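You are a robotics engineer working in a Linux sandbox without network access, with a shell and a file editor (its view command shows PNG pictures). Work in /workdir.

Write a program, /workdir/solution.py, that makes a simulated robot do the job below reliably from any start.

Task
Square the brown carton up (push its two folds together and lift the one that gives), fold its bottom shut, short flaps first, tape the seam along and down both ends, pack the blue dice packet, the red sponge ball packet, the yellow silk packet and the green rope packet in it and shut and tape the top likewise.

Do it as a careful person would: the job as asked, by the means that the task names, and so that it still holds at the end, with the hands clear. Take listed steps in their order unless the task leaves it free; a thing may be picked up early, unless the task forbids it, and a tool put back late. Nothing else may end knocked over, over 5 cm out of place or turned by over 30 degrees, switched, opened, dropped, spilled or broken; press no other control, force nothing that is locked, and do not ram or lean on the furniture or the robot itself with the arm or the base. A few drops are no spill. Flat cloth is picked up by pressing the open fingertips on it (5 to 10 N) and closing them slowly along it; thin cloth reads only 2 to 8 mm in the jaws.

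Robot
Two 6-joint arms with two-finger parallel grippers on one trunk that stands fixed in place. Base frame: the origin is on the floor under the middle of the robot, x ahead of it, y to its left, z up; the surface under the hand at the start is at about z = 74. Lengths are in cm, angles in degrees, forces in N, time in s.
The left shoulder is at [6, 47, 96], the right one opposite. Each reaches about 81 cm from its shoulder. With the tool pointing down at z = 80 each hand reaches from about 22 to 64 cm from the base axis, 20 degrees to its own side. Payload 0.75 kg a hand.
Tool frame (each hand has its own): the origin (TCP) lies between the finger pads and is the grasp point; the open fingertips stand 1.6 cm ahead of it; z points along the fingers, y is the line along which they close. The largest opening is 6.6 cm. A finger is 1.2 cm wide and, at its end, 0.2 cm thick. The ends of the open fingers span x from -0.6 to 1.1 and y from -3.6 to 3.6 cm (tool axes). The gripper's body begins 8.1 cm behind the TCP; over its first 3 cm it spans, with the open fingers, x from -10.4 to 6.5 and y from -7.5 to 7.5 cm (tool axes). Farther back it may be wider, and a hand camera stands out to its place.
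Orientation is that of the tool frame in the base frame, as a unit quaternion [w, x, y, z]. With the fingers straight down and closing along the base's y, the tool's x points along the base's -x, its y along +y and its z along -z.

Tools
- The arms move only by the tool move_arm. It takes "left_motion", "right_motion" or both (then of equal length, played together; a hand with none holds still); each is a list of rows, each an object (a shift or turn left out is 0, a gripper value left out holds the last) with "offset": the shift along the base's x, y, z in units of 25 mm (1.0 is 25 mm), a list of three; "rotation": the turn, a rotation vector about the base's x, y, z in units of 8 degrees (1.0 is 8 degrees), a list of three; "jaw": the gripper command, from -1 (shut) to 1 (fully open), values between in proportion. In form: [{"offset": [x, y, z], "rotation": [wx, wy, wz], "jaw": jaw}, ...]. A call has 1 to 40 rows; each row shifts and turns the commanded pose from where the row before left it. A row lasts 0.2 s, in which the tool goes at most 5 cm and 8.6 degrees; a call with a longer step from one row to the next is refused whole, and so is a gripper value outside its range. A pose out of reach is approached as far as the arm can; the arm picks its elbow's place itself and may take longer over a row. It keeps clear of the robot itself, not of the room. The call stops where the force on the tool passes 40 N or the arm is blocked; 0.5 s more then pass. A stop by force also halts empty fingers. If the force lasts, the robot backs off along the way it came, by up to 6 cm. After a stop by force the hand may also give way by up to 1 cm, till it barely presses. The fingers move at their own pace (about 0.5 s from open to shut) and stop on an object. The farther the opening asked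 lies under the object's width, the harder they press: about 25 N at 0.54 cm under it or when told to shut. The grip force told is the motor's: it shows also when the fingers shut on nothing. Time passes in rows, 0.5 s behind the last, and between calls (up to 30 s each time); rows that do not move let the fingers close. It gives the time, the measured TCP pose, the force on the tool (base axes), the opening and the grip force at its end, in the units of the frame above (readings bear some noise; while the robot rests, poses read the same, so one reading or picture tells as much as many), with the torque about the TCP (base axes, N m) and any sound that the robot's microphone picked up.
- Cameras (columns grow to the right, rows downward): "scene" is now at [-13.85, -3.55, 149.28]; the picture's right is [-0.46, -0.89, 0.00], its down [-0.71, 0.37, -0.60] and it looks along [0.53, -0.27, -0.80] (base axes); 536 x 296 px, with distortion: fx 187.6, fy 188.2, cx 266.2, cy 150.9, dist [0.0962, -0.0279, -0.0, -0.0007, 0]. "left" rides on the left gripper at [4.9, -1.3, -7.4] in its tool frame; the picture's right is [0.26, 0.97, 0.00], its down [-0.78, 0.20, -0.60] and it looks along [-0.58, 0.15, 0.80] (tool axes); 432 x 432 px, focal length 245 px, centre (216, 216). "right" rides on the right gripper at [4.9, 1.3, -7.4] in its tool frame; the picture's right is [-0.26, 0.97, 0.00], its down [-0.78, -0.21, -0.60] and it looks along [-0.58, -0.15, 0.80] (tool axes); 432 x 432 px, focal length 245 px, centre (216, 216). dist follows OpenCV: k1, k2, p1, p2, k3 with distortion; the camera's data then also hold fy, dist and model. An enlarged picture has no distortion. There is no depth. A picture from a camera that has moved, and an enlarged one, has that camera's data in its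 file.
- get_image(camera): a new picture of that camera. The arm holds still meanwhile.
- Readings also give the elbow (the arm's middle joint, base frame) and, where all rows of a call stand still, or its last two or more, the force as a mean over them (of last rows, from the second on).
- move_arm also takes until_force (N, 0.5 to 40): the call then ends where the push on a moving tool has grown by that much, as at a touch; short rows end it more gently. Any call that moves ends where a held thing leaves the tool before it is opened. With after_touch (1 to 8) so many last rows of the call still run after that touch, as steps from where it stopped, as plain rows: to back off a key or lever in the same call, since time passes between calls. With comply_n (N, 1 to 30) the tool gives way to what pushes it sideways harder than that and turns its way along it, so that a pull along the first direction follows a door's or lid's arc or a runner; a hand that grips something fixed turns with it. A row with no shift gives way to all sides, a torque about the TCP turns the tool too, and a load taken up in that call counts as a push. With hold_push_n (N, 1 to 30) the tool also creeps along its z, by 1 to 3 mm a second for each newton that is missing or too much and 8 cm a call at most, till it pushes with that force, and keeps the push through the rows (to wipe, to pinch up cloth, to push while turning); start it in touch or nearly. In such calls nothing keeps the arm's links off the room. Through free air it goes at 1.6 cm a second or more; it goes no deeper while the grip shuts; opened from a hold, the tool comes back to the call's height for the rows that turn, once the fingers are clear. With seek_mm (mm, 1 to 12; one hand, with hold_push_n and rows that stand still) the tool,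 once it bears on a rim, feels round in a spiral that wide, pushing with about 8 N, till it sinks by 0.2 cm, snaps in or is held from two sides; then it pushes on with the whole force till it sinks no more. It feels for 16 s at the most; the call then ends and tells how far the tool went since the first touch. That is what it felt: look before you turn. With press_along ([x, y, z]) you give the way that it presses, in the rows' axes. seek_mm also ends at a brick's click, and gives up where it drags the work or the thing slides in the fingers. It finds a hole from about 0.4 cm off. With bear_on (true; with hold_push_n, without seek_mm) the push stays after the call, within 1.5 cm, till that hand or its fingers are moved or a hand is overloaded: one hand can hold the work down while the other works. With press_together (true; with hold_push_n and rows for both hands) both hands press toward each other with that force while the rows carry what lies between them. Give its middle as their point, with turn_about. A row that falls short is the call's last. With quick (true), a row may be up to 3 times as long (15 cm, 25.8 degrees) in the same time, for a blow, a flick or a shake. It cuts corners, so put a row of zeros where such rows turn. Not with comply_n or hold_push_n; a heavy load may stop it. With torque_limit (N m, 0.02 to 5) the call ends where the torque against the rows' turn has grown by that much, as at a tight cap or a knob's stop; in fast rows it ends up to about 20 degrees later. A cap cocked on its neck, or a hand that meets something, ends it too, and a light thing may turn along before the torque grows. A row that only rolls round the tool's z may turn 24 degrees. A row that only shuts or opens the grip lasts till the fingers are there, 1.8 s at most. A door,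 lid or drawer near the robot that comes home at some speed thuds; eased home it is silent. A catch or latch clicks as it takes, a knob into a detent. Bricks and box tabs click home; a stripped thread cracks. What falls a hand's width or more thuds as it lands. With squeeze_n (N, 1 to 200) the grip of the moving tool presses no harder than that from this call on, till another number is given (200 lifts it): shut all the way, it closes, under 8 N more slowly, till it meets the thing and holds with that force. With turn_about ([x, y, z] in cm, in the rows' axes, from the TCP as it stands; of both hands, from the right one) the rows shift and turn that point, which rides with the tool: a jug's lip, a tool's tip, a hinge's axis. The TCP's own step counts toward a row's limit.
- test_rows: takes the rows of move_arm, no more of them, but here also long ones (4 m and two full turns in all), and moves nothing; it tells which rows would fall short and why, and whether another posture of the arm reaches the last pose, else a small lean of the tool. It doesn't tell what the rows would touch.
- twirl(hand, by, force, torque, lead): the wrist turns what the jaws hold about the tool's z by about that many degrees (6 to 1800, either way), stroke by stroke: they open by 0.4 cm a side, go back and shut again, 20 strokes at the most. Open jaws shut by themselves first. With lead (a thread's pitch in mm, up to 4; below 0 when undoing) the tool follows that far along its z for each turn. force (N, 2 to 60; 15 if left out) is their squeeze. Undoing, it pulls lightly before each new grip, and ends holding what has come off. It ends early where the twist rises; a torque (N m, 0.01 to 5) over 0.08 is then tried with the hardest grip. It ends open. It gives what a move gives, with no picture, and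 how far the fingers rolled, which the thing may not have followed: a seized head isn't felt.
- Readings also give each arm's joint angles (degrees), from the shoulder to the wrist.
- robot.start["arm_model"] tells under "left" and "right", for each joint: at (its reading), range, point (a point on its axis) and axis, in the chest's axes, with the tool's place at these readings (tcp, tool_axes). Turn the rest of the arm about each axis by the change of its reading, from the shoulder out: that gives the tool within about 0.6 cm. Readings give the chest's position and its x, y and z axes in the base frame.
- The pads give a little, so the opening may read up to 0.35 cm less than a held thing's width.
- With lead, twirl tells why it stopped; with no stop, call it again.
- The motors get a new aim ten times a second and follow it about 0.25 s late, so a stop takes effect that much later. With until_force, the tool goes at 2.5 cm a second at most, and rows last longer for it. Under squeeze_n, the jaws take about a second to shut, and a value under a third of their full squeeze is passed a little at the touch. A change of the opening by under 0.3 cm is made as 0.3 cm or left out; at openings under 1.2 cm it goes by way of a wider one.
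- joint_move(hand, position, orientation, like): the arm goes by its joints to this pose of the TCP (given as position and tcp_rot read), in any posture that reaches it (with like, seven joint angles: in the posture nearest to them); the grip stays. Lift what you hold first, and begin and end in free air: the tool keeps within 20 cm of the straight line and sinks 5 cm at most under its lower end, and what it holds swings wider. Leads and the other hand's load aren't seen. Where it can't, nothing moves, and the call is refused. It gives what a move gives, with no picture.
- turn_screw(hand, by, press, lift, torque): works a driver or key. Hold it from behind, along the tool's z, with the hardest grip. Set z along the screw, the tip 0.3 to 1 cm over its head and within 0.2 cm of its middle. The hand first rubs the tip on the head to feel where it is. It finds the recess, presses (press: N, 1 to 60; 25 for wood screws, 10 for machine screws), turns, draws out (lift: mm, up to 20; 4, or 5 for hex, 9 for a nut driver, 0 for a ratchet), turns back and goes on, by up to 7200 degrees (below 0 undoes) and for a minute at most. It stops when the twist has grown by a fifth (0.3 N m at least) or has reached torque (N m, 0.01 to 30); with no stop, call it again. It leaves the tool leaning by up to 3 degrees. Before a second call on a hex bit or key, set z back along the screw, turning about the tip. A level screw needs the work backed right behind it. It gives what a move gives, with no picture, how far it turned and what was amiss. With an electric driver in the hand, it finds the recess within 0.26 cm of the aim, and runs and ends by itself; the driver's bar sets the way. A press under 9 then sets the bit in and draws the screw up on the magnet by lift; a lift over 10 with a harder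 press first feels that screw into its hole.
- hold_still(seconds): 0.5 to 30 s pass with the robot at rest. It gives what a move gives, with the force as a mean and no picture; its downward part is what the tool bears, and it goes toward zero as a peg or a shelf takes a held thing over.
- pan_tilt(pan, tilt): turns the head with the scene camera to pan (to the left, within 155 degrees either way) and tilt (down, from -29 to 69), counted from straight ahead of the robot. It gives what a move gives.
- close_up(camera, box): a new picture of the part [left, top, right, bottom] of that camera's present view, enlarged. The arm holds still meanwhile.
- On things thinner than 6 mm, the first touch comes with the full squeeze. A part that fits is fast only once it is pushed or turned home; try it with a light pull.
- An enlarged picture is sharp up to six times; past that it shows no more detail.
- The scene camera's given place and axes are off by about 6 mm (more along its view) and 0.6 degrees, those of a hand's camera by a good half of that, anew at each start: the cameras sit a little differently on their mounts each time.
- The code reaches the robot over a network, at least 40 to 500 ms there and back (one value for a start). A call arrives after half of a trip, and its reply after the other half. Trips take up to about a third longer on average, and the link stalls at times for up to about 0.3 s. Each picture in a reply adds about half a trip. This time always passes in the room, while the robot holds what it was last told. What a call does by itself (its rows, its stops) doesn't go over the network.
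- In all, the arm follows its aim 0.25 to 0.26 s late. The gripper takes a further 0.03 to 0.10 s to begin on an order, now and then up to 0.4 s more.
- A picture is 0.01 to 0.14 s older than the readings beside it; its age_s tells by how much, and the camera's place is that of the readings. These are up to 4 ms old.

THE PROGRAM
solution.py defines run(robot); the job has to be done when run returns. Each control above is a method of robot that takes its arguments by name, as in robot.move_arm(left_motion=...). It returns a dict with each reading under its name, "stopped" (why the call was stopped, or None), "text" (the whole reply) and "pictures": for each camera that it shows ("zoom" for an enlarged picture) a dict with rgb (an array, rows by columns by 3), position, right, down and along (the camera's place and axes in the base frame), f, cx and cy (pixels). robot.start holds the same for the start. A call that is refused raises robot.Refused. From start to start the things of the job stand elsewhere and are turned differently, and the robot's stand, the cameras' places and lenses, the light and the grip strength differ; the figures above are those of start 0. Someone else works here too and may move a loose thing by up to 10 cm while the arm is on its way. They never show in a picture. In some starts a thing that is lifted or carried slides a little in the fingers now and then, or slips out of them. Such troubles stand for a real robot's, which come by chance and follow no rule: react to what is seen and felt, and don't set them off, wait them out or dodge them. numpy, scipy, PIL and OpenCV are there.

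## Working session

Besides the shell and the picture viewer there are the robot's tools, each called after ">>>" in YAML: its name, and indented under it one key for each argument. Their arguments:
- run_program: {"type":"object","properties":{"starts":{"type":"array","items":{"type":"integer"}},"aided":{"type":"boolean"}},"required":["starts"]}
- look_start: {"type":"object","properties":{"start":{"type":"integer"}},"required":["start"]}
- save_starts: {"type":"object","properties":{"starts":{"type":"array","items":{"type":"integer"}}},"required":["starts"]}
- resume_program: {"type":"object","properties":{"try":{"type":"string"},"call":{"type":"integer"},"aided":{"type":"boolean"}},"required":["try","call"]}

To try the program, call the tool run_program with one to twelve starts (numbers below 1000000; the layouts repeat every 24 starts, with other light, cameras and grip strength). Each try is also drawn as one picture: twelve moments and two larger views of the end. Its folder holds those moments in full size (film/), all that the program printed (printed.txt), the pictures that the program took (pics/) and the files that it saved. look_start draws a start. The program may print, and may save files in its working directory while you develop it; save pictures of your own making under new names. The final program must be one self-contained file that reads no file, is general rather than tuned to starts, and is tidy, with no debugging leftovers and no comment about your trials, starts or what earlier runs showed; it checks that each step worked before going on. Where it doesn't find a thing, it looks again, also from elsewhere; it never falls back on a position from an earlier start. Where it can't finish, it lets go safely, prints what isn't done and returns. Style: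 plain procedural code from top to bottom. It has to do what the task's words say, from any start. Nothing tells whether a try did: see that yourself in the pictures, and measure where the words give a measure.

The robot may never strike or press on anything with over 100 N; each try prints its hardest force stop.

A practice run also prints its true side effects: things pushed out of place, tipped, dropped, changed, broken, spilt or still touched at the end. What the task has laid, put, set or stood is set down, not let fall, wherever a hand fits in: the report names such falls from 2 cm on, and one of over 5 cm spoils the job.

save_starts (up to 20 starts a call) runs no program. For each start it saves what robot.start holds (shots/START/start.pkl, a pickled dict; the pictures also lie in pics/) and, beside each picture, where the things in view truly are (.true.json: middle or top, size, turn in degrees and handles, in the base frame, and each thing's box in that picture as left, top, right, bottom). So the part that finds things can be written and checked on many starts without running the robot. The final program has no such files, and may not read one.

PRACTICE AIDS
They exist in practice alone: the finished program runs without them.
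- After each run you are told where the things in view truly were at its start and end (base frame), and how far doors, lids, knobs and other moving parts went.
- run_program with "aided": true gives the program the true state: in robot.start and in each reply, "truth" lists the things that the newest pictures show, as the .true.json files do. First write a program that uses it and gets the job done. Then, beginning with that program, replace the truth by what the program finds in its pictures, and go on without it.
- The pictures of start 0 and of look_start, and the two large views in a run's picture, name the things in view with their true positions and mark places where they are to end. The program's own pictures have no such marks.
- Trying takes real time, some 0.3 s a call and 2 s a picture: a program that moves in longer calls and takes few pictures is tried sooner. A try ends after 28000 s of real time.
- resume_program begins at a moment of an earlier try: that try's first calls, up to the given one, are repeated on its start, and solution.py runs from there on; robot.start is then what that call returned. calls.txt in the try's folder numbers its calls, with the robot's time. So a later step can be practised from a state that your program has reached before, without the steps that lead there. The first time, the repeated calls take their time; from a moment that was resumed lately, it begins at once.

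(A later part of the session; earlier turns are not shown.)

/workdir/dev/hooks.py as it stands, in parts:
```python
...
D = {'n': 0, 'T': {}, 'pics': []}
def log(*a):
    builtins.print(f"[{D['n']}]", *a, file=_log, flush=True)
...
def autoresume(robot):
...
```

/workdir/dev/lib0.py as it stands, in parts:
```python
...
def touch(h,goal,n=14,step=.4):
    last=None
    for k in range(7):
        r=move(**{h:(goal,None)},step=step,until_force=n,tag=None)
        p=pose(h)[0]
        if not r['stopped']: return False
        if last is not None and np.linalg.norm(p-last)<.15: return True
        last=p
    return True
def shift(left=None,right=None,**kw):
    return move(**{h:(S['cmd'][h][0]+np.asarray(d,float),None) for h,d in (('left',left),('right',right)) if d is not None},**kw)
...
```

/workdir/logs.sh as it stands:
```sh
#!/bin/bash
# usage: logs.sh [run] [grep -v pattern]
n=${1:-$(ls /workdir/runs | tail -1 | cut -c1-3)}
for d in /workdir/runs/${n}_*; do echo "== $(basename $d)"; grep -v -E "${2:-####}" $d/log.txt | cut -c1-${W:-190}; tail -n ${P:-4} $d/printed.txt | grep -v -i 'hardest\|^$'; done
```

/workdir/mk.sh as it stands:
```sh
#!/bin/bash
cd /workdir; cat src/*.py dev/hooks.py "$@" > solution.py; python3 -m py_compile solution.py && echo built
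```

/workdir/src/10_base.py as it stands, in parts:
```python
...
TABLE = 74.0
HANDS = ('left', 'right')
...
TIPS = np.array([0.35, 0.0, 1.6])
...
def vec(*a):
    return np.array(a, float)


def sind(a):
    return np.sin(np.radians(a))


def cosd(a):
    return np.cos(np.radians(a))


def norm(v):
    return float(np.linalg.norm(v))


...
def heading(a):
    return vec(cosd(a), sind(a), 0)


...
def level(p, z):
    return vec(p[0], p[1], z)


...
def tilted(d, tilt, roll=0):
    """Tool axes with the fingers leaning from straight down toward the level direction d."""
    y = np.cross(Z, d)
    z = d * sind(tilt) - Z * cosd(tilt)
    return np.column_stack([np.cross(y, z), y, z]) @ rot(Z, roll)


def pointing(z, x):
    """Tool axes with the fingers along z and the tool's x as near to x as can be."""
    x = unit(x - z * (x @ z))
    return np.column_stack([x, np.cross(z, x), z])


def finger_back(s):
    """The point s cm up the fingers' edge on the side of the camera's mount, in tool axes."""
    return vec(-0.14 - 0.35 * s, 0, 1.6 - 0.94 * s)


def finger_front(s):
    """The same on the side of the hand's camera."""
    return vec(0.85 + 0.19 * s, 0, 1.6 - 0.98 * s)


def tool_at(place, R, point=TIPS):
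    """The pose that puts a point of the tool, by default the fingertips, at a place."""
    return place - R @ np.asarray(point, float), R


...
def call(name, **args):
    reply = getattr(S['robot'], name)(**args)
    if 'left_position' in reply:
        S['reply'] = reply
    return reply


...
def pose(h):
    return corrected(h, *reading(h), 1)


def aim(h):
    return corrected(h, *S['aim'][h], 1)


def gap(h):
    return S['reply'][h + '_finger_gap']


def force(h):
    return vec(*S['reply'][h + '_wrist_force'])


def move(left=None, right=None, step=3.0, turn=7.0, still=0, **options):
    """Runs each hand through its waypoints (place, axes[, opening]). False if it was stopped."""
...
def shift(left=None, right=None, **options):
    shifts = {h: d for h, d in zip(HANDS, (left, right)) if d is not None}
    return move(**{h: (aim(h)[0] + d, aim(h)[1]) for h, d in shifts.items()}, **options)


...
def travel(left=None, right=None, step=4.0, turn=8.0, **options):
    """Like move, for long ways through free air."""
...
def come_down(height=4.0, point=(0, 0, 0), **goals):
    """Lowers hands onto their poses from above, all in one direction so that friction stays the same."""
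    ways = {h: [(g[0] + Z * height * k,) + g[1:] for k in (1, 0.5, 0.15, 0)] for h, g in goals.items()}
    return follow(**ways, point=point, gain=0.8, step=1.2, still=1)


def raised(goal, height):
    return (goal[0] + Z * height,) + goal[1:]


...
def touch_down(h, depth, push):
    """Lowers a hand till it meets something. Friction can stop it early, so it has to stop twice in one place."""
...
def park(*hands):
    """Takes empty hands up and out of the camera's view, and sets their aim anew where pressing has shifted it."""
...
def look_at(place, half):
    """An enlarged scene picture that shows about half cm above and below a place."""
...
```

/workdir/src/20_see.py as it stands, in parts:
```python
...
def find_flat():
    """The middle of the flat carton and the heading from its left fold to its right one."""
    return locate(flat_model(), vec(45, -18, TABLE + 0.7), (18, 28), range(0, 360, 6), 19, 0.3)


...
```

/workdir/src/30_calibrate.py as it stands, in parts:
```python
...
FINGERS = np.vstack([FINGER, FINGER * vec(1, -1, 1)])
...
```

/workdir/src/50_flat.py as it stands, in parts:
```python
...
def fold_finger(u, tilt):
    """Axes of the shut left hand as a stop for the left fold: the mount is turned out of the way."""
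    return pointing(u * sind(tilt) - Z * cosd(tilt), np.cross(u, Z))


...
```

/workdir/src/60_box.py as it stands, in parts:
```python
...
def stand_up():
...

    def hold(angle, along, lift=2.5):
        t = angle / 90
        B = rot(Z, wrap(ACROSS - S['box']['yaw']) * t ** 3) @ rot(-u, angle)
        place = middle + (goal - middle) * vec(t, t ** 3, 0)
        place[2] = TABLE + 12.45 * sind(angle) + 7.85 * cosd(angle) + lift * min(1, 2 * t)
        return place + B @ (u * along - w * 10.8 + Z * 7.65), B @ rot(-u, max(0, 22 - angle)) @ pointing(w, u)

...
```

```bash
cd /workdir && for r in 018 019 020 021; do echo == $r; grep -v '^ *T' runs/${r}_*/log.txt | cut -c1-170 | head -16; done; sed -n '/^def run/,$p' runs/020_start21/solution.py | head -40
```

```text
== 018
     A bbf=0 btf=0 bw=169 fbf=0 ftf=0 lbf=0 ltf=0 lw=11 rbf=-0 [38.2, -4.4, 74.2] -90.0 0
     A bbf=0 btf=0 bw=169 fbf=0 ftf=0 lbf=0 ltf=0 lw=11 rbf=-0 [38.3, -4.4, 74.2] -90.0 0
[5]  t=21.0 | r p[ 38.2 -30.6  78.4] e[ 0.2 -0.6  0.3] a0.2 F[ -3.8 -18.9  -3. ] g6.61
     A bbf=0 btf=0 bw=168 fbf=0 ftf=0 lbf=0 ltf=0 lw=12 rbf=-0 [38.3, -4.4, 74.2] -90.0 0
[7]  t=22.2 | r p[ 38.4 -30.4  79.3] e[ 0.4 -0.8 -0. ] a0.7 F[ -1.  -17.7  -5.3] g6.61
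     A bbf=0 btf=0 bw=164 fbf=0 ftf=0 lbf=0 ltf=0 lw=16 rbf=-0 [38.4, -4.3, 74.2] -89.0 0
[9]  t=23.5 | r p[ 38.5 -30.   80.5] e[ 0.5 -1.  -0. ] a0.8 F[ -1.7 -19.5  -3.5] g6.61
     A bbf=0 btf=0 bw=160 fbf=0 ftf=0 lbf=0 ltf=0 lw=20 rbf=-0 [38.5, -4.3, 74.2] -89.0 0
[11]  t=24.8 | r p[ 38.6 -29.4  81.8] e[ 0.7 -1.2  0.1] a0.9 F[ -0.8 -19.2  -1. ] g6.61
     A bbf=0 btf=0 bw=154 fbf=0 ftf=0 lbf=0 ltf=0 lw=26 rbf=-0 [38.6, -4.3, 74.2] -89.0 0
[13]  t=26.0 | r p[ 39.  -28.6  82.9] e[ 1.  -1.1  0. ] a1.2 F[ -1.6 -19.4   0.7] g6.61
     A bbf=0 btf=0 bw=149 fbf=0 ftf=0 lbf=0 ltf=0 lw=31 rbf=-0 [38.8, -4.1, 74.2] -89.0 0
[15]  t=27.3 | r p[ 39.  -27.5  84.5] e[ 1.  -0.9  0.4] a1.1 F[ -2.7 -19.9   4.5] g6.61
     A bbf=0 btf=0 bw=142 fbf=0 ftf=0 lbf=0 ltf=0 lw=38 rbf=-0 [38.9, -4.0, 74.2] -89.0 0
[17]  t=28.7 | r p[ 39.1 -26.2  86. ] e[ 1.2 -0.6  0.7] a1.4 F[ -4.3 -19.5   7.9] g6.61
     A bbf=0 btf=0 bw=134 fbf=0 ftf=0 lbf=0 ltf=0 lw=46 rbf=-0 [38.9, -4.1, 74.2] -89.0 0
== 019
[ 39.4 -24.8  87.5] [ 39.1 -24.5  87.5]
[4] 66 t=33.8 | r p[ 39.3 -20.8  89.7] e[-1.2  1.9  0.5] a2.0 F[-11.  -12.9  10.8] g6.61
     A bbf=0 btf=0 bw=109 fbf=0 lbf=0 ltf=0 lw=71 rbf=-0 rtf=-0 rw=71 [39.0, -4.2, 74.2] -88.0 0
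[6] 78 t=35.4 | r p[ 39.5 -18.6  90.3] e[-0.9  1.5  0.2] a1.4 F[-10.5 -16.    4.2] g6.61
     A bbf=0 btf=0 bw=100 fbf=0 ftf=0 lbf=0 ltf=0 lw=80 rbf=-0 rtf=-0 rw=80 [39.2, -4.2, 74.3] -88.0 0
[8]  t=37.0 | l p[36.8 11.1 77.8] e[-1.2 -1.3 -1. ] a1.9 F[  7.3  -7.2 -10.6] g0.0
[9]  t=38.6 | l p[36.8 18.8 90.5] e[-1.1 -1.7 -0.3] a2.4 F[ 8.6 -5.9 -4.4] g0.0
     A bbf=0 btf=0 bw=155 fbf=1 ftf=0 lbf=0 ltf=-0 lw=25 rbf=-0 rtf=-0 rw=25 [37.7, 1.5, 74.9] -93.0 4
[11] 90 t=40.1 | r p[ 39.  -14.9  90.5] e[-1.4  2.7 -0.2] a2.1 F[ -8.8 -10.1  -0.6] g6.61
     A bbf=0 btf=0 bw=155 fbf=1 ftf=1 lbf=0 ltf=-0 lw=25 rbf=-0 rtf=-0 rw=25 [37.7, 1.5, 74.9] -93.0 4
[13] 105 t=41.7 | r p[ 39.1 -11.2  89.9] e[-1.2  2.5 -0.2] a1.8 F[ -9.8 -12.6  -1.2] g6.61
     A bbf=0 btf=0 bw=155 fbf=1 ftf=1 lbf=0 ltf=-0 lw=25 rbf=-0 rtf=-0 rw=25 [37.7, 1.5, 74.9] -93.0 4
[15] 120 t=43.4 | r p[39.1 -7.5 88.4] e[-1.2  2.5 -0.2] a1.7 F[-11.7 -16.6  -1.3] g6.61
     A bbf=0 btf=0 bw=155 fbf=1 ftf=1 lbf=0 ltf=-0 lw=25 rbf=-0 rtf=-0 rw=25 [37.7, 1.5, 74.9] -93.0 4
[17] 135 t=45.0 | r p[39.1 -4.5 86. ] e[-1.1  2.5 -0.2] a1.7 F[-11.4 -18.9  -0.9] g6.61
     A bbf=0 btf=0 bw=155 fbf=1 ftf=1 lbf=0 ltf=-0 lw=25 rbf=-0 rtf=-0 rw=25 [37.7, 1.5, 74.9] -93.0 4
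== 020
[8]  t=13.4 | l p[37.4  8.2 76. ] e[0.8 1.3 0.4] a0.8 F[-14.4  21.7  16.3] g0.0 | r p[ 38.3 -30.8  76. ] e[ 0.2 -2.6  0.4] a2.3 F[ -7.7 -19.    1.6] g6.61
span 37.43515431859886
[9] 13 t=16.8 | l p[37.5  8.2 76. ] e[0.9 1.2 0.4] a1.0 F[-10.6  19.4  14.8] g0.0 | r p[ 38.2 -30.5  78. ] e[ 0.1 -2.8 -0.5] a3.5 F[  0.8 -13.5  -7.4] g6.61
     A bbf=0 btf=0 bw=169 fbf=0 ftf=0 lbf=0 ltf=0 lw=11 rbf=-0 [38.2, -4.2, 74.2] -90.0 0
[11] 28 t=19.2 | l p[37.6  8.2 76. ] e[1.  1.3 0.4] a1.4 F[-8.4 17.7 13.6] g0.0 | r p[ 38.3 -29.2  81.9] e[ 0.3 -2.9 -0.2] a3.3 F[  0.2 -13.9  -4. ] g6.61
     A bbf=0 btf=0 bw=154 fbf=0 ftf=0 lbf=0 ltf=0 lw=26 rbf=-0 [38.3, -4.2, 74.2] -90.0 0
[13] 45 t=20.9 | l p[38.7  7.2 75.9] e[0. 0. 0.] a0.0 F[ 3.1 -2.1  5.1] g0.0 | r p[ 38.7 -28.8  84.7] e[0. 0. 0.] a0.0 F[ 1.8 -1.8  4.3] g6.61 STOP row 5 (left hand): the
[14] 60 t=22.8 | l p[39.1  6.5 75.8] e[0. 0. 0.] a0.0 F[ 4.5 -4.   0.6] g0.0 | r p[ 38.7 -29.   85.4] e[0. 0. 0.] a0.0 F[4.8 0.2 1.1] g6.61 STOP row 7 (left hand): the fo
     A bbf=0 btf=0 bw=140 fbf=0 ftf=0 lbf=0 ltf=0 lw=40 rbf=-0 [39.5, -6.0, 74.3] -92.0 1
[16] 76 t=24.8 | l p[39.8  5.6 75.9] e[0. 0. 0.] a0.0 F[ 1.9 -1.8  1.2] g0.0 | r p[ 39.1 -28.9  86.4] e[0. 0. 0.] a0.0 F[3.4 0.5 2.2] g6.61 STOP row 7 (left hand): the fo
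     A bbf=0 btf=0 bw=135 fbf=0 ftf=0 lbf=0 ltf=0 lw=45 rbf=-0 [40.0, -7.0, 74.3] -92.0 1
[18] 78 t=28.0 | l p[41.3  3.7 77. ] e[ 4.4  5.1 -1.4] a5.7 F[-6.6 33.7  8.2] g0.0 | r p[ 39.6 -27.8  88.7] e[ 1.6 -3.1  1.4] a4.1 F[ -8.2 -21.8  24.8] g6.61
     A bbf=0 btf=0 bw=115 fbf=0 ftf=0 lbf=0 ltf=0 lw=65 rbf=-0 rw=65 [41.0, -9.3, 74.9] -94.0 4
[20] 85 t=29.2 | l p[41.6  3.7 77.3] e[0. 0. 0.] a0.0 F[-5.   6.8  1.9] g0.0 | r p[ 39.8 -27.3  89.3] e[0. 0. 0.] a0.0 F[5.2 2.8 0.7] g6.61 STOP row 3 (right hand): the f
     A bbf=0 btf=0 bw=113 fbf=0 ftf=0 lbf=0 ltf=0 lw=67 rbf=-0 rw=67 [41.1, -9.3, 75.0] -94.0 4
[22] 100 t=32.6 | l p[38.5  1.5 80.1] e[ 1.7  1.1 -1. ] a2.6 F[ 8.5 -2.2 -9.1] g0.0 | r p[ 38.8 -18.3  90.2] e[1.  0.6 3. ] a4.9 F[-4.2 -6.5 29.8] g6.55
== 021
[42]  t=59.5 | l p[40.3  0.1 95.5] e[ 0.3  0.5 -0.1] a7.3 F[-7.4  7.2  1. ] g6.61 | r p[ 36.3 -33.5  96.8] e[0. 0. 0.] a0.0 F[1.  2.  3.6] g6.61
     >> right hand out of reach, approached as far as the arm can: row 19 (row 19: joint 6 at its end (1 is at the shoulder); short by 0.3 cm and 4.0 degrees)
[43]  t=60.2 | l p[40.3  0.1 95.2] e[0. 0. 0.] a0.0 F[-5.8  5.8  3.8] g6.61 | r p[ 36.4 -33.6  96.8] e[0. 0. 0.] a0.0 F[0.4 1.9 3.4] g6.61
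     >> left hand out of reach, approached as far as the arm can: row 1 (row 1: joint 6 at its end (1 is at the shoulder); short by 2.0 cm and 0.0 degrees) / right hand o
[46] settled t=62.5 | l p[40.4 -0.3 94.2] e[0. 0. 0.] a0.0 F[-6.6  7.6  2.7] g6.61 | r p[ 36.3 -33.5  96.6] e[0. 0. 0.] a0.0 F[ 0.4 -1.9  4.5] g6.61
     A bbf=0 btf=0 bw=89 fbf=1 ftf=1 lbf=0 ltf=0 lw=91 rbf=-0 rtf=-0 rw=91 [38.3, -17.3, 74.2] -97.0 0
[50] close t=65.4 | l p[40.3 -2.9 94.5] e[ 0.2 -0.   0.3] a0.7 F[-7.5  9.6  1.5] g6.61 | r p[ 36.2 -31.1  96.2] e[-0.4 -0.2 -0.4] a1.0 F[-5.9 -2.8 -0.9] g6.61
     A bbf=0 btf=0 bw=89 fbf=1 ftf=1 lbf=0 ltf=0 lw=91 rbf=-0 rtf=-0 rw=91 [38.3, -17.3, 74.2] -97.0 0
[52] roll t=68.8 | l p[49.  -7.5 99.6] e[0. 0. 0.] a0.0 F[-10.4   8.8  -0.4] g6.61 | r p[ 47.9 -26.5 101. ] e[0. 0. 0.] a0.0 F[-9.7 -1.1 -1.1] g6.61
     >> left hand out of reach, approached as far as the arm can: row 14 (row 14: the arm is stretched; short by 0.9 cm and 4.0 degrees)
     A bbf=0 btf=0 bw=89 fbf=1 ftf=1 lbf=0 ltf=0 lw=91 rbf=-0 rtf=-0 rw=91 [38.3, -17.3, 74.2] -97.0 0
[54] open t=70.7 | l p[49.5 -2.9 98.2] e[-0.1 -0.3 -1.5] a1.3 F[ 23.9 -16.5  -0.3] g6.61 | r p[ 47.8 -31.5 100.3] e[ 0.5 -0.1 -0.7] a1.2 F[11.9  0.8 -1.9] g6.61
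     A bbf=0 btf=0 bw=89 fbf=1 ftf=1 lbf=0 ltf=0 lw=91 rbf=-0 rtf=-0 rw=91 [38.3, -17.3, 74.2] -97.0 0
     A bbf=0 btf=0 bw=89 fbf=1 ftf=1 lbf=0 ltf=0 lw=91 rbf=-0 rtf=-0 rw=91 [38.3, -17.3, 74.2] -97.0 0
#### ck stood at call 57
def run(robot):
    init(robot)
    c=S['T']['brown carton']; C=V(*c['centre']); C[2]=74
    square(C,rot(Z,c['yaw'])[:,0])
```

```bash
cd /workdir && sed -n '/^def square/,/^def run/p' runs/020_start21/solution.py | head -34; for r in 015 016 017; do echo == $r; grep -v '^ *T' runs/${r}_*/log.txt | cut -c1-150 | tail -8; done
```

```text
def square(C,u,slide=8,dbg=True):
    w=np.cross(Z,u); FL=C-11*u; FR=C+26*u
    def look(t=''):
        if dbg: zoom(C+Z*7+u*7,21); ang()
    def RL(t): return ylean(u,t,-w)
    ol=V(0,0.2*np.sign(RL(32)[:,1]@u),1.6)
    RR=tilted(-u,0)
    pl=tipat(FL-1.0*u+Z*.4,RL(32),ol); pr=tipat(FR+1.3*u+Z*.3,RR,face(0))
    move(left=(pl+Z*9,RL(32),-1),right=(pr+Z*9,RR,1),tag=None)
    head(C+7*u)
    move(left=(pl+Z*1.5,RL(32)),right=(pr+Z*1.0,RR),tag=None)
    touch('left',pl-Z*1.5,12); touch('right',pr-Z*1.5,20)
    pl=pose('left')[0]; pr=pose('right')[0]
    move(left=(pl+u*2.2-Z*.2,RL(32)),right=(pr-u*3.6,RR),step=.5)
    L=pose('left')[0]+pose('left')[1]@ol; Rt=pose('right')[0]+pose('right')[1]@face(0)
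    print('span',np.linalg.norm(L-Rt))
    L0=pl+RL(32)@ol+u*2.2-Z*.2; R0=pr+RR@face(0)-u*3.6
    def both(a,s,ease,down,tr,tl=32,h=0,**kw):
        R=tilted(-u,tr)
        tipR=R0+u*(15*cosd(a)-15+s+ease)+Z*(15*sind(a)-.5-down)
        tipL=L0+u*(s+h/np.tan(np.radians(a)))+Z*h
        return move(left=(tipat(tipL,RL(tl),ol),RL(tl)),right=(tipat(tipR,R,face(0)),R),tag=str(a),**kw)
    both(13,0,0,0,0,step=.4,still=6); look()
    both(28,0,0,0,0,step=.5); look()
    both(45,.3*slide,.5,.5,-3,step=.7); 
    both(60,.65*slide,.8,1.2,-8,step=.7); look()
    both(76,slide,1.0,2.2,-15,34,step=.7); look()
    both(78,slide,1.0,2.5,-18,45,3,step=.7,turn=3); look()
    both(85,slide,1.0,2.8,-20,58,6,step=.7,turn=3); look()
    both(100,slide,1.0,2.8,-20,58,6,step=.7,turn=3); look()
    ck('held')
    shift(left=-u*7+Z*3,step=1); shift(left=-u*8+Z*10,tag=None); look()
    def arc(a,ease,down,tr=-20,**kw):
        R=tilted(-u,tr); tipR=R0+u*(15*cosd(a)-15+slide+ease)+Z*(15*sind(a)-.5-down)
== 015
     A bbf=0 btf=0 bw=178 fbf=0 ftf=0 lbf=0 ltf=0 lw=2 [38.5, -7.2, 74.2] -86.0 0
dist 29.63216554395053
[17]  t=18.2 | l p[37.6  3.8 76.7] e[0.8 0.5 0.4] a1.1 F[-7.9 11.9  7.6] g6.61 | r p[ 37.6 -26.4  84.6] e[-0.  -0.3 -0.5] a1.0 F[ 0.1 -0.2 -8.1] g6.61
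     A bbf=0 btf=0 bw=178 fbf=0 ftf=0 lbf=0 ltf=0 lw=2 [38.6, -7.7, 74.2] -86.0 0
dist 28.933083832074747
[19]  t=19.8 | l p[37.7  3.  76.7] e[0.9 0.5 0.4] a1.0 F[-8.4 11.9  8.1] g6.61 | r p[ 37.5 -25.6  86.1] e[-0.1 -0.4 -0.5] a1.1 F[ 0.9  0.3 -6.8] g6.61
     A bbf=0 btf=0 bw=178 fbf=0 ftf=0 lbf=0 ltf=0 lw=2 [38.9, -8.4, 74.2] -85.0 0
dist 27.95343835498656
== 016
     A bbf=0 btf=0 bw=178 fbf=0 ftf=0 lbf=-0 ltf=0 lw=2 [38.7, -4.9, 75.5] -90.0 7
dist 35.920098358003266
[21]  t=28.0 | l p[38.4  6.7 76.6] e[0. 0. 0.] a0.0 F[-1.5  1.5  3. ] g6.61 | r p[ 39.2 -31.2  81. ] e[0. 0. 0.] a0.0 F[ 2.4 -0.6  1.5] g6.61 STOP row
     A bbf=0 btf=0 bw=178 fbf=0 ftf=0 lbf=-0 ltf=0 lw=2 [38.9, -5.0, 75.7] -89.0 8
dist 35.90116454768547
[23]  t=30.7 | l p[38.7  6.6 76.6] e[0. 0. 0.] a0.0 F[-0.4  1.1  3.3] g6.61 | r p[ 39.3 -31.1  82.2] e[0. 0. 0.] a0.0 F[3.  0.1 2.1] g6.61 STOP row 11
     A bbf=0 btf=0 bw=178 fbf=0 ftf=0 lbf=-0 ltf=0 lw=2 rbf=-0 [39.1, -5.0, 76.1] -90.0 10
dist 35.80988221742258
== 017
     A bbf=0 btf=0 bw=178 fbf=0 ftf=0 lbf=0 ltf=0 lw=2 rbf=0 [40.2, -6.2, 74.4] -92.0 1
     A bbf=0 btf=0 bw=178 fbf=0 ftf=0 lbf=0 ltf=0 lw=2 rbf=0 [40.3, -6.7, 74.2] -93.0 0
===== two40/30
tips [41.   5.5 75.5] [ 38.8 -33.9  74.8]
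[73]  t=108.8 | l p[41.6  5.8 76.6] e[0.7 1.1 0.4] a1.0 F[-11.6  15.1  11.9] g6.61 | r p[ 39.2 -33.2  75.9] e[ 0.3 -1.3 -0. ] a2.1 F[ -1.1 -10.    7. 
[74]  t=110.7 | l p[41.8  5.8 76.6] e[0.9 1.1 0.4] a1.1 F[-12.4  16.3  12.1] g6.61 | r p[ 39.1 -33.2  78. ] e[ 0.2 -1.6 -0.9] a2.5 F[-0.3 -9.8 -8.3] g
     A bbf=0 btf=0 bw=178 fbf=0 ftf=0 lbf=0 ltf=0 lw=2 rbf=0 [40.9, -6.5, 74.7] -94.0 3
     A bbf=0 btf=0 bw=178 fbf=0 ftf=0 lbf=0 ltf=0 lw=2 rbf=0 [41.0, -6.6, 74.2] -94.0 0
```

```bash
cd /workdir && cat > dev/g1.py <<'E'
def lw():
    look_at(vec(38,-14,80),20); T=D['T']; return T['brown carton left wall']['now'] if 'brown carton left wall' in D['seen'] else 180-T['brown carton back wall']['now']
def trial(LT,RT,lift=2):
    park(*HANDS); place,yaw=find_flat(); u=heading(yaw)
    edge = TIPS + vec(0, 0.2 * np.sign(fold_finger(u, 30)[:, 1] @ u), 0)
    points = {'left': edge, 'right': finger_back(0)}
    tip=lambda h: pose(h)[0] + pose(h)[1] @ points[h]
    left = tool_at(level(place - u * 19.8, TABLE), fold_finger(u, LT), edge)
    right = tool_at(level(place + u * 20.2, TABLE), tilted(-u, RT), finger_back(0))
    travel(left=raised(left, 12) + (0,), right=raised(right, 12) + (6.6,))
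    come_down(left=raised(left, 1.8), right=raised(right, 1.8))
    touch_down('left', 3.5, 12); touch_down('right', 3.5, 20)
    shift(left=-Z * 0.5, step=0.5)
    for _ in range(6):
        if (tip('left') - place) @ u > -18.8: break
        shift(left=u * 0.8, step=0.4, still=1)
    for _ in range(14):
        if force('right') @ u > 9: break
        shift(right=-u * 0.6, step=0.4, still=1)
    shift(right=Z*(lift+.7),step=.4,still=2); o=[]
    for k in range(12):
        a=lw(); o.append(f"{force('right')@u:.0f}:{a:.1f}")
        if a>3 or force('right')@u>29: break
        if not shift(right=-u*.5,step=.3,still=4): break
    c=D['T']['brown carton']
    log(LT,RT,*o,'| tips',tip('left'),tip('right'),c['centre'],c['tilt'],'tilts',[round(float(np.degrees(np.arccos(-pose(h)[1][2,2])))) for h in HANDS])
    move(right=(pose('right')[0]-Z*(lift-.3)-u*1,aim('right')[1]),step=.4); shift(right=u*3,left=-u*1.5,step=.5); shift(left=Z*10,right=Z*10)
    a=lw()
    if a>2.05:
        g=tool_at(level(place-u*3.5,74.9),tilted(heading(0),0)); travel(right=raised(g,8)); move(right=raised(g,-.6),step=.6); call('hold_still',seconds=10); shift(right=Z*10); log('  pressed',a,lw())
def run(robot):
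    autoresume(robot); globals()['log0']=log
    for LT,RT in ((30,6),(30,0),(36,0),(36,6),(42,-4)): trial(LT,RT)
E
./mk.sh dev/g1.py
```

```text
built
```

>>> resume_program:
  try: "066_start21"
  call: 102
  aided: true

```text
start 21: the program ran to its end; ended at 451 s after 252 calls; force stops 1, the hardest at 40 N; side effects: post tray was pushed out of place; picture: runs/071_start21/film.png
truly, at the start (base frame, cm): brown carton middle [37.4, -4.2, 74.2], turned -88.0 degrees; blue dice packet middle [34.2, 18.6, 76.0], turned -86.0 degrees; brown carton inside top [33.0, -4.3, 81.8], turned -88.0 degrees; red sponge ball packet middle [40.6, 24.2, 76.5], turned -91.0 degrees; yellow silk packet middle [47.3, 19.4, 75.8], turned -87.0 degrees; green rope packet middle [53.5, 23.5, 76.3], turned -92.0 degrees; brown carton left bottom flap middle [28.8, -1.0, 74.8], turned to 0.0 degrees (shut 90.0, open 0.0); brown carton front bottom flap middle [28.5, -4.5, 74.2], turned to 0.0 degrees (shut 90.0, open 0.0); stock tray middle [43.7, 21.3, 74.6], turned -89.0 degrees; brown carton left wall middle [37.3, -0.7, 74.8], turned to 2.0 degrees (shut 90.0, open 0.0); brown carton back bottom flap middle [29.1, -19.5, 75.1], turned to 0.0 degrees (shut 90.0, open 0.0); brown carton back wall middle [38.0, -19.2, 75.1], turned to 178.0 degrees (shut 90.0, open 0.0); brown carton left top flap middle [45.8, -0.4, 74.8], turned to 0.0 degrees (shut 90.0, open 0.0); brown carton front top flap middle [46.3, -3.9, 74.2], turned to 0.0 degrees (shut 90.0, open 0.0); brown carton back top flap middle [46.8, -18.8, 75.1], turned to 0.0 degrees (shut 90.0, open 0.0); red tape gun middle [44.3, -37.6, 76.9], turned 12.0 degrees
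truly, at the end (base frame, cm): brown carton middle [36.0, 6.9, 74.2], turned -93.0 degrees; blue dice packet middle [35.1, 27.5, 76.0], turned -89.0 degrees; brown carton inside top [31.5, 7.1, 81.8], turned -93.0 degrees; red sponge ball packet middle [41.8, 32.9, 76.5], turned -93.0 degrees; yellow silk packet middle [48.1, 27.8, 75.8], turned -90.0 degrees; green rope packet middle [54.5, 31.4, 76.3], turned -95.0 degrees; brown carton back wall middle [35.3, -8.0, 75.1], turned to 178.0 degrees (shut 90.0, open 0.0); brown carton back top flap middle [44.2, -8.5, 75.1], turned to 0.1 degrees (shut 90.0, open 0.0); brown carton back bottom flap middle [26.4, -7.6, 75.1], turned to 0.4 degrees (shut 90.0, open 0.0); brown carton left wall middle [36.2, 10.4, 74.8], turned to 2.0 degrees (shut 90.0, open 0.0); stock tray middle [44.6, 30.2, 74.6], turned -91.0 degrees; brown carton left bottom flap middle [27.7, 10.8, 74.8], turned to 0.3 degrees (shut 90.0, open 0.0); brown carton left top flap middle [44.6, 10.0, 74.8], turned to 0.2 degrees (shut 90.0, open 0.0); brown carton front bottom flap middle [27.1, 7.3, 74.2], turned to 0.1 degrees (shut 90.0, open 0.0); brown carton front top flap middle [44.9, 6.5, 74.2], turned to 0.2 degrees (shut 90.0, open 0.0); red tape gun middle [44.8, -41.5, 76.9], turned 29.0 degrees
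truly, parts that move: brown carton left bottom flap turns from 90 (shut) to 0 (open) degrees: 0 at the start, 0 to 0.5 on the way, 0.3 at the end; brown carton front bottom flap turns from 90 (shut) to 0 (open) degrees: 0 at the start, -0.1 to 0.3 on the way, 0.1 at the end; brown carton left wall turns from 90 (shut) to 0 (open) degrees: 2 at the start, 2 to 2 on the way, 2 at the end; brown carton back bottom flap turns from 90 (shut) to 0 (open) degrees: 0 at the start, 0 to 0.4 on the way, 0.4 at the end; brown carton back wall turns from 90 (shut) to 0 (open) degrees: 178 at the start, 178 to 178 on the way, 178 at the end; brown carton left top flap turns from 90 (shut) to 0 (open) degrees: 0 at the start, -0.1 to 0.2 on the way, 0.2 at the end; brown carton front top flap turns from 90 (shut) to 0 (open) degrees: 0 at the start, 0 to 0.5 on the way, 0.2 at the end; brown carton back top flap turns from 90 (shut) to 0 (open) degrees: 0 at the start, 0 to 0.1 on the way, 0.1 at the end
```

```bash
cd /workdir && W=260 ./logs.sh "" touch
```

```text
== 071_start21
[102] 066_start21 square 0.10
[105] flat [ 37.  -12.8  74.7] 272 err [0.6 0.2] 1
[143] 30 6 4:2.0 9:2.0 13:2.0 17:2.0 19:2.0 21:2.0 22:2.0 24:2.0 26:2.0 29:2.0 31:2.0 | tips [37.9  6.9 74.4] [ 39.  -30.1  76.6] [37.5, -4.2, 74.9] 3 tilts [30, 4]
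[148]   >> heard: thud
[151] flat [ 36.6 -10.4  74.7] 272 err [0.5 0.2] 0
[190] 30 0 3:2.0 9:2.0 13:2.0 17:2.0 19:2.0 20:2.0 22:2.0 25:2.0 27:2.0 28:2.0 30:2.0 | tips [37.7  9.  74.5] [ 38.5 -28.1  76.4] [37.1, -2.0, 74.8] 3 tilts [31, 3]
[195]   >> heard: thud
[198] flat [35.9 -8.5 74.7] 272 err [0.5 0.2] 0
[249] 36 0 1:2.0 2:2.0 5:2.0 6:2.0 8:2.0 7:2.0 7:2.0 7:2.0 7:2.0 7:2.0 7:2.0 7:2.0 | tips [35.5  9.4 75.5] [ 36.  -14.5  76.9] [35.3, 5.3, 74.2] 0 tilts [37, 0]
[257] flat [35.9 -2.2 74.7] 270 err [0.6 0.2] 0
[301] 36 6 -1:2.0 3:2.0 5:2.0 7:2.0 7:2.0 7:2.0 7:2.0 7:2.0 7:2.0 6:2.0 6:2.0 7:2.0 | tips [36.3 16.  75.5] [ 35.8 -11.7  77.2] [35.7, 7.9, 74.2] 0 tilts [37, 6]
[309] flat [36.   0.5 74.7] 269 err [0.5 0.3] 0
[350] 42 -4 -1:2.0 7:2.0 9:2.0 7:2.0 8:2.0 8:2.0 9:2.0 8:2.0 8:2.0 8:2.0 9:2.0 9:2.0 | tips [36.9 18.9 76.5] [ 35.9 -11.6  77. ] [35.8, 8.9, 74.2] 0 tilts [43, 4]
```

```bash
cd /workdir && python3 - <<'E'
s=open('dev/g1.py').read()
s=s.replace("def trial(LT,RT,lift=2):","def trial(kind,LT,RT,lift=2):")
s=s.replace("    points =","    RL=fold_finger(u, LT)\n    if kind=='front': RL=tilted(u,LT,180); edge=finger_front(0)\n    if kind=='back': RL=tilted(u,LT); edge=finger_back(0)\n    points =")
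s=s.replace("fold_finger(u, LT), edge)","RL, edge)")
s=s.replace("    shift(left=-Z * 0.5, step=0.5)\n","    shift(left=-Z * 0.5, step=0.5); z0=[min((pose(h)[0] + FINGERS[[0,1,2,3,8,9,10,11]] * vec(1, gap(h) / 6.6 + .03, 1) @ pose(h)[1].T)[:, 2]) for h in HANDS]\n")
s=s.replace("log(LT,RT,","log(kind,LT,RT,np.round(z0,2).tolist(),")
s=s.replace(">29: break",">24: break").replace("-u*.5,step=.3,still=4","-u*.6,step=.3,still=4")
s=s.replace("shift(right=u*3,left=-u*1.5,step=.5); shift(left=Z*10,right=Z*10)","shift(right=u*7,step=.5); shift(left=u*(1+max(0,c['centre'][1]+5)),step=.5); shift(left=-u*3,step=.5); shift(left=Z*10,right=Z*10)")
s=s.replace("for LT,RT in ((30,6),(30,0),(36,0),(36,6),(42,-4)): trial(LT,RT)","for t in (('side',15,3),('side',24,3),('front',14,3),('front',20,3),('front',26,3),('back',28,3)): trial(*t)")
open('dev/g1.py','w').write(s)
E
./mk.sh dev/g1.py
```

```text
built
```

>>> resume_program:
  try: "066_start21"
  call: 102
  aided: true

```text
start 21: the program ran to its end; ended at 493 s after 256 calls; force stops 0; side effects: none; picture: runs/072_start21/film.png
truly, at the start (base frame, cm): brown carton middle [37.4, -4.2, 74.2], turned -88.0 degrees; blue dice packet middle [34.2, 18.6, 76.0], turned -86.0 degrees; brown carton inside top [33.0, -4.3, 81.8], turned -88.0 degrees; red sponge ball packet middle [40.6, 24.2, 76.5], turned -91.0 degrees; yellow silk packet middle [47.3, 19.4, 75.8], turned -87.0 degrees; green rope packet middle [53.5, 23.5, 76.3], turned -92.0 degrees; brown carton left bottom flap middle [28.8, -1.0, 74.8], turned to 0.0 degrees (shut 90.0, open 0.0); brown carton front bottom flap middle [28.5, -4.5, 74.2], turned to 0.0 degrees (shut 90.0, open 0.0); stock tray middle [43.7, 21.3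, 74.6], turned -89.0 degrees; brown carton left wall middle [37.3, -0.7, 74.8], turned to 2.0 degrees (shut 90.0, open 0.0); brown carton back bottom flap middle [29.1, -19.5, 75.1], turned to 0.0 degrees (shut 90.0, open 0.0); brown carton back wall middle [38.0, -19.2, 75.1], turned to 178.0 degrees (shut 90.0, open 0.0); brown carton left top flap middle [45.8, -0.4, 74.8], turned to 0.0 degrees (shut 90.0, open 0.0); brown carton front top flap middle [46.3, -3.9, 74.2], turned to 0.0 degrees (shut 90.0, open 0.0); brown carton back top flap middle [46.8, -18.8, 75.1], turned to 0.0 degrees (shut 90.0, open 0.0); red tape gun middle [44.3, -37.6, 76.9], turned 12.0 degrees
truly, at the end (base frame, cm): brown carton middle [41.1, -12.5, 74.2], turned -84.0 degrees; blue dice packet middle [34.2, 18.6, 76.0], turned -86.0 degrees; brown carton inside top [36.7, -13.0, 81.8], turned -84.0 degrees; red sponge ball packet middle [40.6, 24.2, 76.5], turned -91.0 degrees; yellow silk packet middle [47.3, 19.4, 75.8], turned -87.0 degrees; green rope packet middle [53.5, 23.5, 76.3], turned -92.0 degrees; red tape gun middle [48.5, -50.6, 76.9], turned 48.0 degrees; brown carton left wall middle [40.8, -9.0, 74.8], turned to 2.0 degrees (shut 90.0, open 0.0); brown carton right wall middle [43.2, -30.9, 74.4], turned to 2.0 degrees (shut 90.0, open 0.0); brown carton left bottom flap middle [32.3, -9.9, 74.8], turned to -0.1 degrees (shut 90.0, open 0.0); brown carton back wall middle [42.8, -27.4, 75.1], turned to 178.0 degrees (shut 90.0, open 0.0); brown carton right bottom flap middle [34.8, -31.8, 74.5], turned to 0.2 degrees (shut 90.0, open 0.0); brown carton right top flap middle [51.6, -29.9, 74.5], turned to 0.3 degrees (shut 90.0, open 0.0); brown carton left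 top flap middle [49.2, -8.1, 74.8], turned to -0.0 degrees (shut 90.0, open 0.0); brown carton back bottom flap middle [34.0, -28.4, 75.1], turned to 0.0 degrees (shut 90.0, open 0.0); brown carton back top flap middle [51.6, -26.4, 75.1], turned to 0.1 degrees (shut 90.0, open 0.0)
truly, parts that move: brown carton left bottom flap turns from 90 (shut) to 0 (open) degrees: 0 at the start, -0.1 to 0 on the way, -0.1 at the end; brown carton front bottom flap turns from 90 (shut) to 0 (open) degrees: 0 at the start, 0 to 0.5 on the way, 0.4 at the end; brown carton left wall turns from 90 (shut) to 0 (open) degrees: 2 at the start, 2 to 11.2 on the way, 2 at the end; brown carton back bottom flap turns from 90 (shut) to 0 (open) degrees: 0 at the start, 0 to 0 on the way, 0 at the end; brown carton back wall turns from 90 (shut) to 0 (open) degrees: 178 at the start, 168.8 to 178 on the way, 178 at the end; brown carton left top flap turns from 90 (shut) to 0 (open) degrees: 0 at the start, -0.1 to 0 on the way, -0 at the end; brown carton front top flap turns from 90 (shut) to 0 (open) degrees: 0 at the start, 0 to 0.5 on the way, 0.4 at the end; brown carton back top flap turns from 90 (shut) to 0 (open) degrees: 0 at the start, 0 to 0.1 on the way, 0.1 at the end
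```

```bash
cd /workdir && W=260 ./logs.sh "" touch
```

```text
== 072_start21
[102] 066_start21 square 0.10
[105] flat [ 37.  -12.8  74.7] 272 err [0.6 0.2] 1
[134] side 15 3 [74.31, 74.21] 5:2.0 11:2.0 15:2.0 20:2.0 24:2.0 26:2.0 | tips [36.9  6.1 74.4] [ 38.4 -31.1  76.8] [36.4, -5.1, 74.9] 4 tilts [15, 2]
[144] flat [ 37.6 -13.2  74.7] 273 err [0.6 0.3] 0
[175] side 24 3 [74.32, 74.18] 6:2.0 11:2.0 13:2.0 17:2.0 20:2.0 23:2.0 26:2.0 | tips [38.   5.6 74.4] [ 39.3 -31.4  76.7] [37.5, -5.5, 74.8] 3 tilts [23, 1]
[185] flat [ 38.3 -14.4  74.7] 275 err [0.4 0.3] 0
[215] front 14 3 [74.34, 74.17] 7:2.0 11:2.0 13:2.0 16:2.0 19:2.0 22:3.3 | tips [38.4  5.2 74.5] [ 40.6 -32.   76.8] [38.4, -6.1, 74.8] 3 tilts [12, 1]
[225] flat [ 39.3 -15.5  74.7] 275 err [0.5 0.3] 0
[259] front 20 3 [74.38, 74.15] 8:2.0 10:2.0 14:2.0 15:2.0 19:2.0 20:2.1 22:2.1 25:2.1 | tips [39.2  4.  74.7] [ 42.2 -33.1  76.8] [39.6, -7.2, 74.9] 4 tilts [20, 1]
[269] flat [ 40.3 -16.8  74.7] 276 err [0.4 0.2] 0
[302] front 26 3 [74.38, 74.23] 6:2.0 9:2.0 11:2.0 15:2.0 17:2.0 20:2.0 21:2.0 24:11.2 | tips [40.   2.6 74.8] [ 42.7 -34.3  76.9] [40.1, -8.6, 74.3] 0 tilts [26, 2]
[312] flat [ 41.2 -18.1  74.7] 277 err [0.6 0.1] 1
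[352] back 28 3 [74.42, 74.22] 6:2.0 9:2.0 12:2.0 13:2.0 14:2.0 17:2.0 18:2.0 20:2.0 22:2.0 23:2.0 25:2.0 | tips [43.1  2.6 74.8] [ 43.8 -34.8  76.8] [41.4, -8.8, 74.9] 4 tilts [29, 2]
```

```bash
cd /workdir && python3 - <<'E'
s=open('dev/g1.py').read()
a=s.index("    shift(right=Z*(lift+.7)"); b=s.index("    c=D['T']['brown carton']")
s=s[:a]+'''    o=[]
    for k in range(7):
        f0=force('right')@u
        if not shift(right=Z*(lift+.7),step=.5,still=2): break
        a=lw(); o.append(f"{f0:.0f}/{force('right')@u:.0f}:{a:.1f}")
        if a>6 or force('right')@u>22 or k==6: break
        shift(right=-Z*(lift+.7),step=.5); shift(right=-u*.7,step=.4,still=1)
'''+s[b:]
s=s.replace("lift=2)","lift=2.5)").replace("u*7,step","u*4,step")
s=s.replace("(('side',15,3),('side',24,3),('front',14,3),('front',20,3),('front',26,3),('back',28,3))","(('side',28,6),('side',28,0),('side',28,-8),('front',22,6),('front',22,-2),('side',20,0))")
open('dev/g1.py','w').write(s)
E
./mk.sh dev/g1.py
```

```text
built
```

>>> resume_program:
  try: "066_start21"
  call: 102
  aided: true

```text
start 21: the program ran to its end; ended at 584 s after 299 calls; force stops 1, the hardest at 40 N; side effects: none; picture: runs/073_start21/film.png
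truly, at the start (base frame, cm): brown carton middle [37.4, -4.2, 74.2], turned -88.0 degrees; blue dice packet middle [34.2, 18.6, 76.0], turned -86.0 degrees; brown carton inside top [33.0, -4.3, 81.8], turned -88.0 degrees; red sponge ball packet middle [40.6, 24.2, 76.5], turned -91.0 degrees; yellow silk packet middle [47.3, 19.4, 75.8], turned -87.0 degrees; green rope packet middle [53.5, 23.5, 76.3], turned -92.0 degrees; brown carton left bottom flap middle [28.8, -1.0, 74.8], turned to 0.0 degrees (shut 90.0, open 0.0); brown carton front bottom flap middle [28.5, -4.5, 74.2], turned to 0.0 degrees (shut 90.0, open 0.0); stock tray middle [43.7, 21.3, 74.6], turned -89.0 degrees; brown carton left wall middle [37.3, -0.7, 74.8], turned to 2.0 degrees (shut 90.0, open 0.0); brown carton back bottom flap middle [29.1, -19.5, 75.1], turned to 0.0 degrees (shut 90.0, open 0.0); brown carton back wall middle [38.0, -19.2, 75.1], turned to 178.0 degrees (shut 90.0, open 0.0); brown carton left top flap middle [45.8, -0.4, 74.8], turned to 0.0 degrees (shut 90.0, open 0.0); brown carton front top flap middle [46.3, -3.9, 74.2], turned to 0.0 degrees (shut 90.0, open 0.0); brown carton back top flap middle [46.8, -18.8, 75.1], turned to 0.0 degrees (shut 90.0, open 0.0); red tape gun middle [44.3, -37.6, 76.9], turned 12.0 degrees
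truly, at the end (base frame, cm): brown carton middle [37.9, -12.3, 74.2], turned -82.0 degrees; blue dice packet middle [34.2, 18.6, 76.0], turned -86.0 degrees; brown carton inside top [33.5, -12.9, 81.8], turned -82.0 degrees; red sponge ball packet middle [40.6, 24.2, 76.5], turned -91.0 degrees; yellow silk packet middle [47.3, 19.4, 75.8], turned -87.0 degrees; green rope packet middle [53.5, 23.5, 76.3], turned -92.0 degrees; red tape gun middle [49.3, -43.9, 76.9], turned 20.0 degrees; brown carton left wall middle [37.4, -8.8, 74.8], turned to 2.0 degrees (shut 90.0, open 0.0); brown carton right wall middle [40.4, -30.7, 74.4], turned to 2.0 degrees (shut 90.0, open 0.0); brown carton left bottom flap middle [29.0, -10.0, 74.8], turned to -0.1 degrees (shut 90.0, open 0.0); brown carton right bottom flap middle [32.0, -31.8, 74.5], turned to 0.4 degrees (shut 90.0, open 0.0); brown carton back wall middle [39.9, -27.2, 75.1], turned to 178.0 degrees (shut 90.0, open 0.0); brown carton left top flap middle [45.9, -7.7, 74.9], turned to -0.8 degrees (shut 90.0, open 0.0); brown carton right top flap middle [48.8, -29.5, 74.5], turned to 0.7 degrees (shut 90.0, open 0.0); brown carton back bottom flap middle [31.1, -28.4, 75.1], turned to 0.0 degrees (shut 90.0, open 0.0); brown carton back top flap middle [48.7, -26.0, 75.1], turned to -0.6 degrees (shut 90.0, open 0.0)
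truly, parts that move: brown carton left bottom flap turns from 90 (shut) to 0 (open) degrees: 0 at the start, -0.1 to 0 on the way, -0.1 at the end; brown carton front bottom flap turns from 90 (shut) to 0 (open) degrees: 0 at the start, 0 to 0.5 on the way, 0.5 at the end; brown carton left wall turns from 90 (shut) to 0 (open) degrees: 2 at the start, 2 to 10.6 on the way, 2 at the end; brown carton back bottom flap turns from 90 (shut) to 0 (open) degrees: 0 at the start, 0 to 0.1 on the way, 0 at the end; brown carton back wall turns from 90 (shut) to 0 (open) degrees: 178 at the start, 169.4 to 178 on the way, 178 at the end; brown carton left top flap turns from 90 (shut) to 0 (open) degrees: 0 at the start, -0.8 to 0 on the way, -0.8 at the end; brown carton front top flap turns from 90 (shut) to 0 (open) degrees: 0 at the start, 0 to 1.3 on the way, 1.1 at the end; brown carton back top flap turns from 90 (shut) to 0 (open) degrees: 0 at the start, -0.6 to 0 on the way, -0.6 at the end
```

```bash
cd /workdir && W=260 ./logs.sh "" 'touch|flat'
```

```text
== 073_start21
[102] 066_start21 square 0.10
[146]   STOP row 3 (right hand):  at 40 N  call move
[148] side 28 6 [74.31, 74.19] 11/5:2.0 16/10:2.0 18/13:2.0 23/16:2.0 26/17:2.0 27/21:2.0 -1/-1:2.0 | tips [37.7  6.7 74.5] [ 38.2 -30.5  76.9] [37.3, -4.4, 74.3] 1 tilts [28, 4]
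[200] side 28 0 [74.33, 74.16] 10/1:2.0 10/0:2.0 10/1:2.0 13/-0:2.0 10/-1:2.0 10/0:2.0 11/-0:2.0 | tips [38.8  4.1 74.5] [ 38.1 -28.1  76.7] [37.9, -6.9, 74.6] 2 tilts [28, 0]
[253] side 28 -8 [74.33, 74.19] 13/6:2.0 13/9:2.0 20/14:2.0 22/17:2.0 25/20:2.0 29/22:2.0 31/24:2.0 | tips [38.2  2.9 74.5] [ 38.8 -34.3  76.3] [37.7, -8.1, 74.9] 2 tilts [27, 12]
[297] front 22 6 [74.38, 74.21] 10/5:2.0 13/9:2.0 15/11:2.0 19/15:2.0 21/17:10.6 | tips [39.2  2.5 74.7] [ 38.9 -34.5  76.6] [38.8, -8.7, 74.2] 1 tilts [21, 5]
[342] front 22 -2 [74.38, 74.15] 11/7:2.0 15/10:2.0 16/14:2.0 20/16:2.0 23/18:10.5 | tips [37.9  1.6 74.7] [ 40.6 -35.6  76.5] [38.1, -9.6, 74.3] 1 tilts [22, 4]
[395] side 20 0 [74.36, 74.22] 10/8:2.0 13/11:2.0 16/13:2.0 19/17:2.0 22/20:2.1 23/21:2.1 26/23:2.1 | tips [37.5  0.3 74.4] [ 41.2 -36.8  76.6] [38.0, -10.7, 74.9] 4 tilts [19, 3]
```

```bash
cd /workdir && python3 - <<'E'
s=open('dev/g1.py').read()
s=s.replace("def trial(kind,LT,RT,lift=2.5):","def trial(kind,LT,RT,G,lift=2.5):")
s=s.replace("    points = {'left': edge, 'right': finger_back(0)}","    RR=pointing(-u*sind(RT)-Z*cosd(RT),np.cross(u,Z)); points = {'left': edge, 'right': TIPS-vec(0,(G/2+.2)*np.sign(RR[:,1]@u),0)}")
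s=s.replace("tool_at(level(place + u * 20.2, TABLE), tilted(-u, RT), finger_back(0))","tool_at(level(place + u * 20.2, TABLE+.9), RR, points['right'])")
s=s.replace("raised(right, 12) + (6.6,)","raised(right, 12) + (G,)")
s=s.replace("if force('right') @ u > 9: break","if force('right') @ u > 9 and norm(tip('right')-tip('left'))<38: break")
s=s.replace("log(kind,LT,RT,","log(kind,LT,RT,gap('right'),")
s=s.replace("(('side',28,6),('side',28,0),('side',28,-8),('front',22,6),('front',22,-2),('side',20,0))","(('front',22,22,2.0),('front',22,22,1.6),('front',22,22,2.4),('side',28,22,2.0),('front',18,18,2.5),('front',26,26,1.6))")
open('dev/g1.py','w').write(s)
E
./mk.sh dev/g1.py
```

```text
built
```

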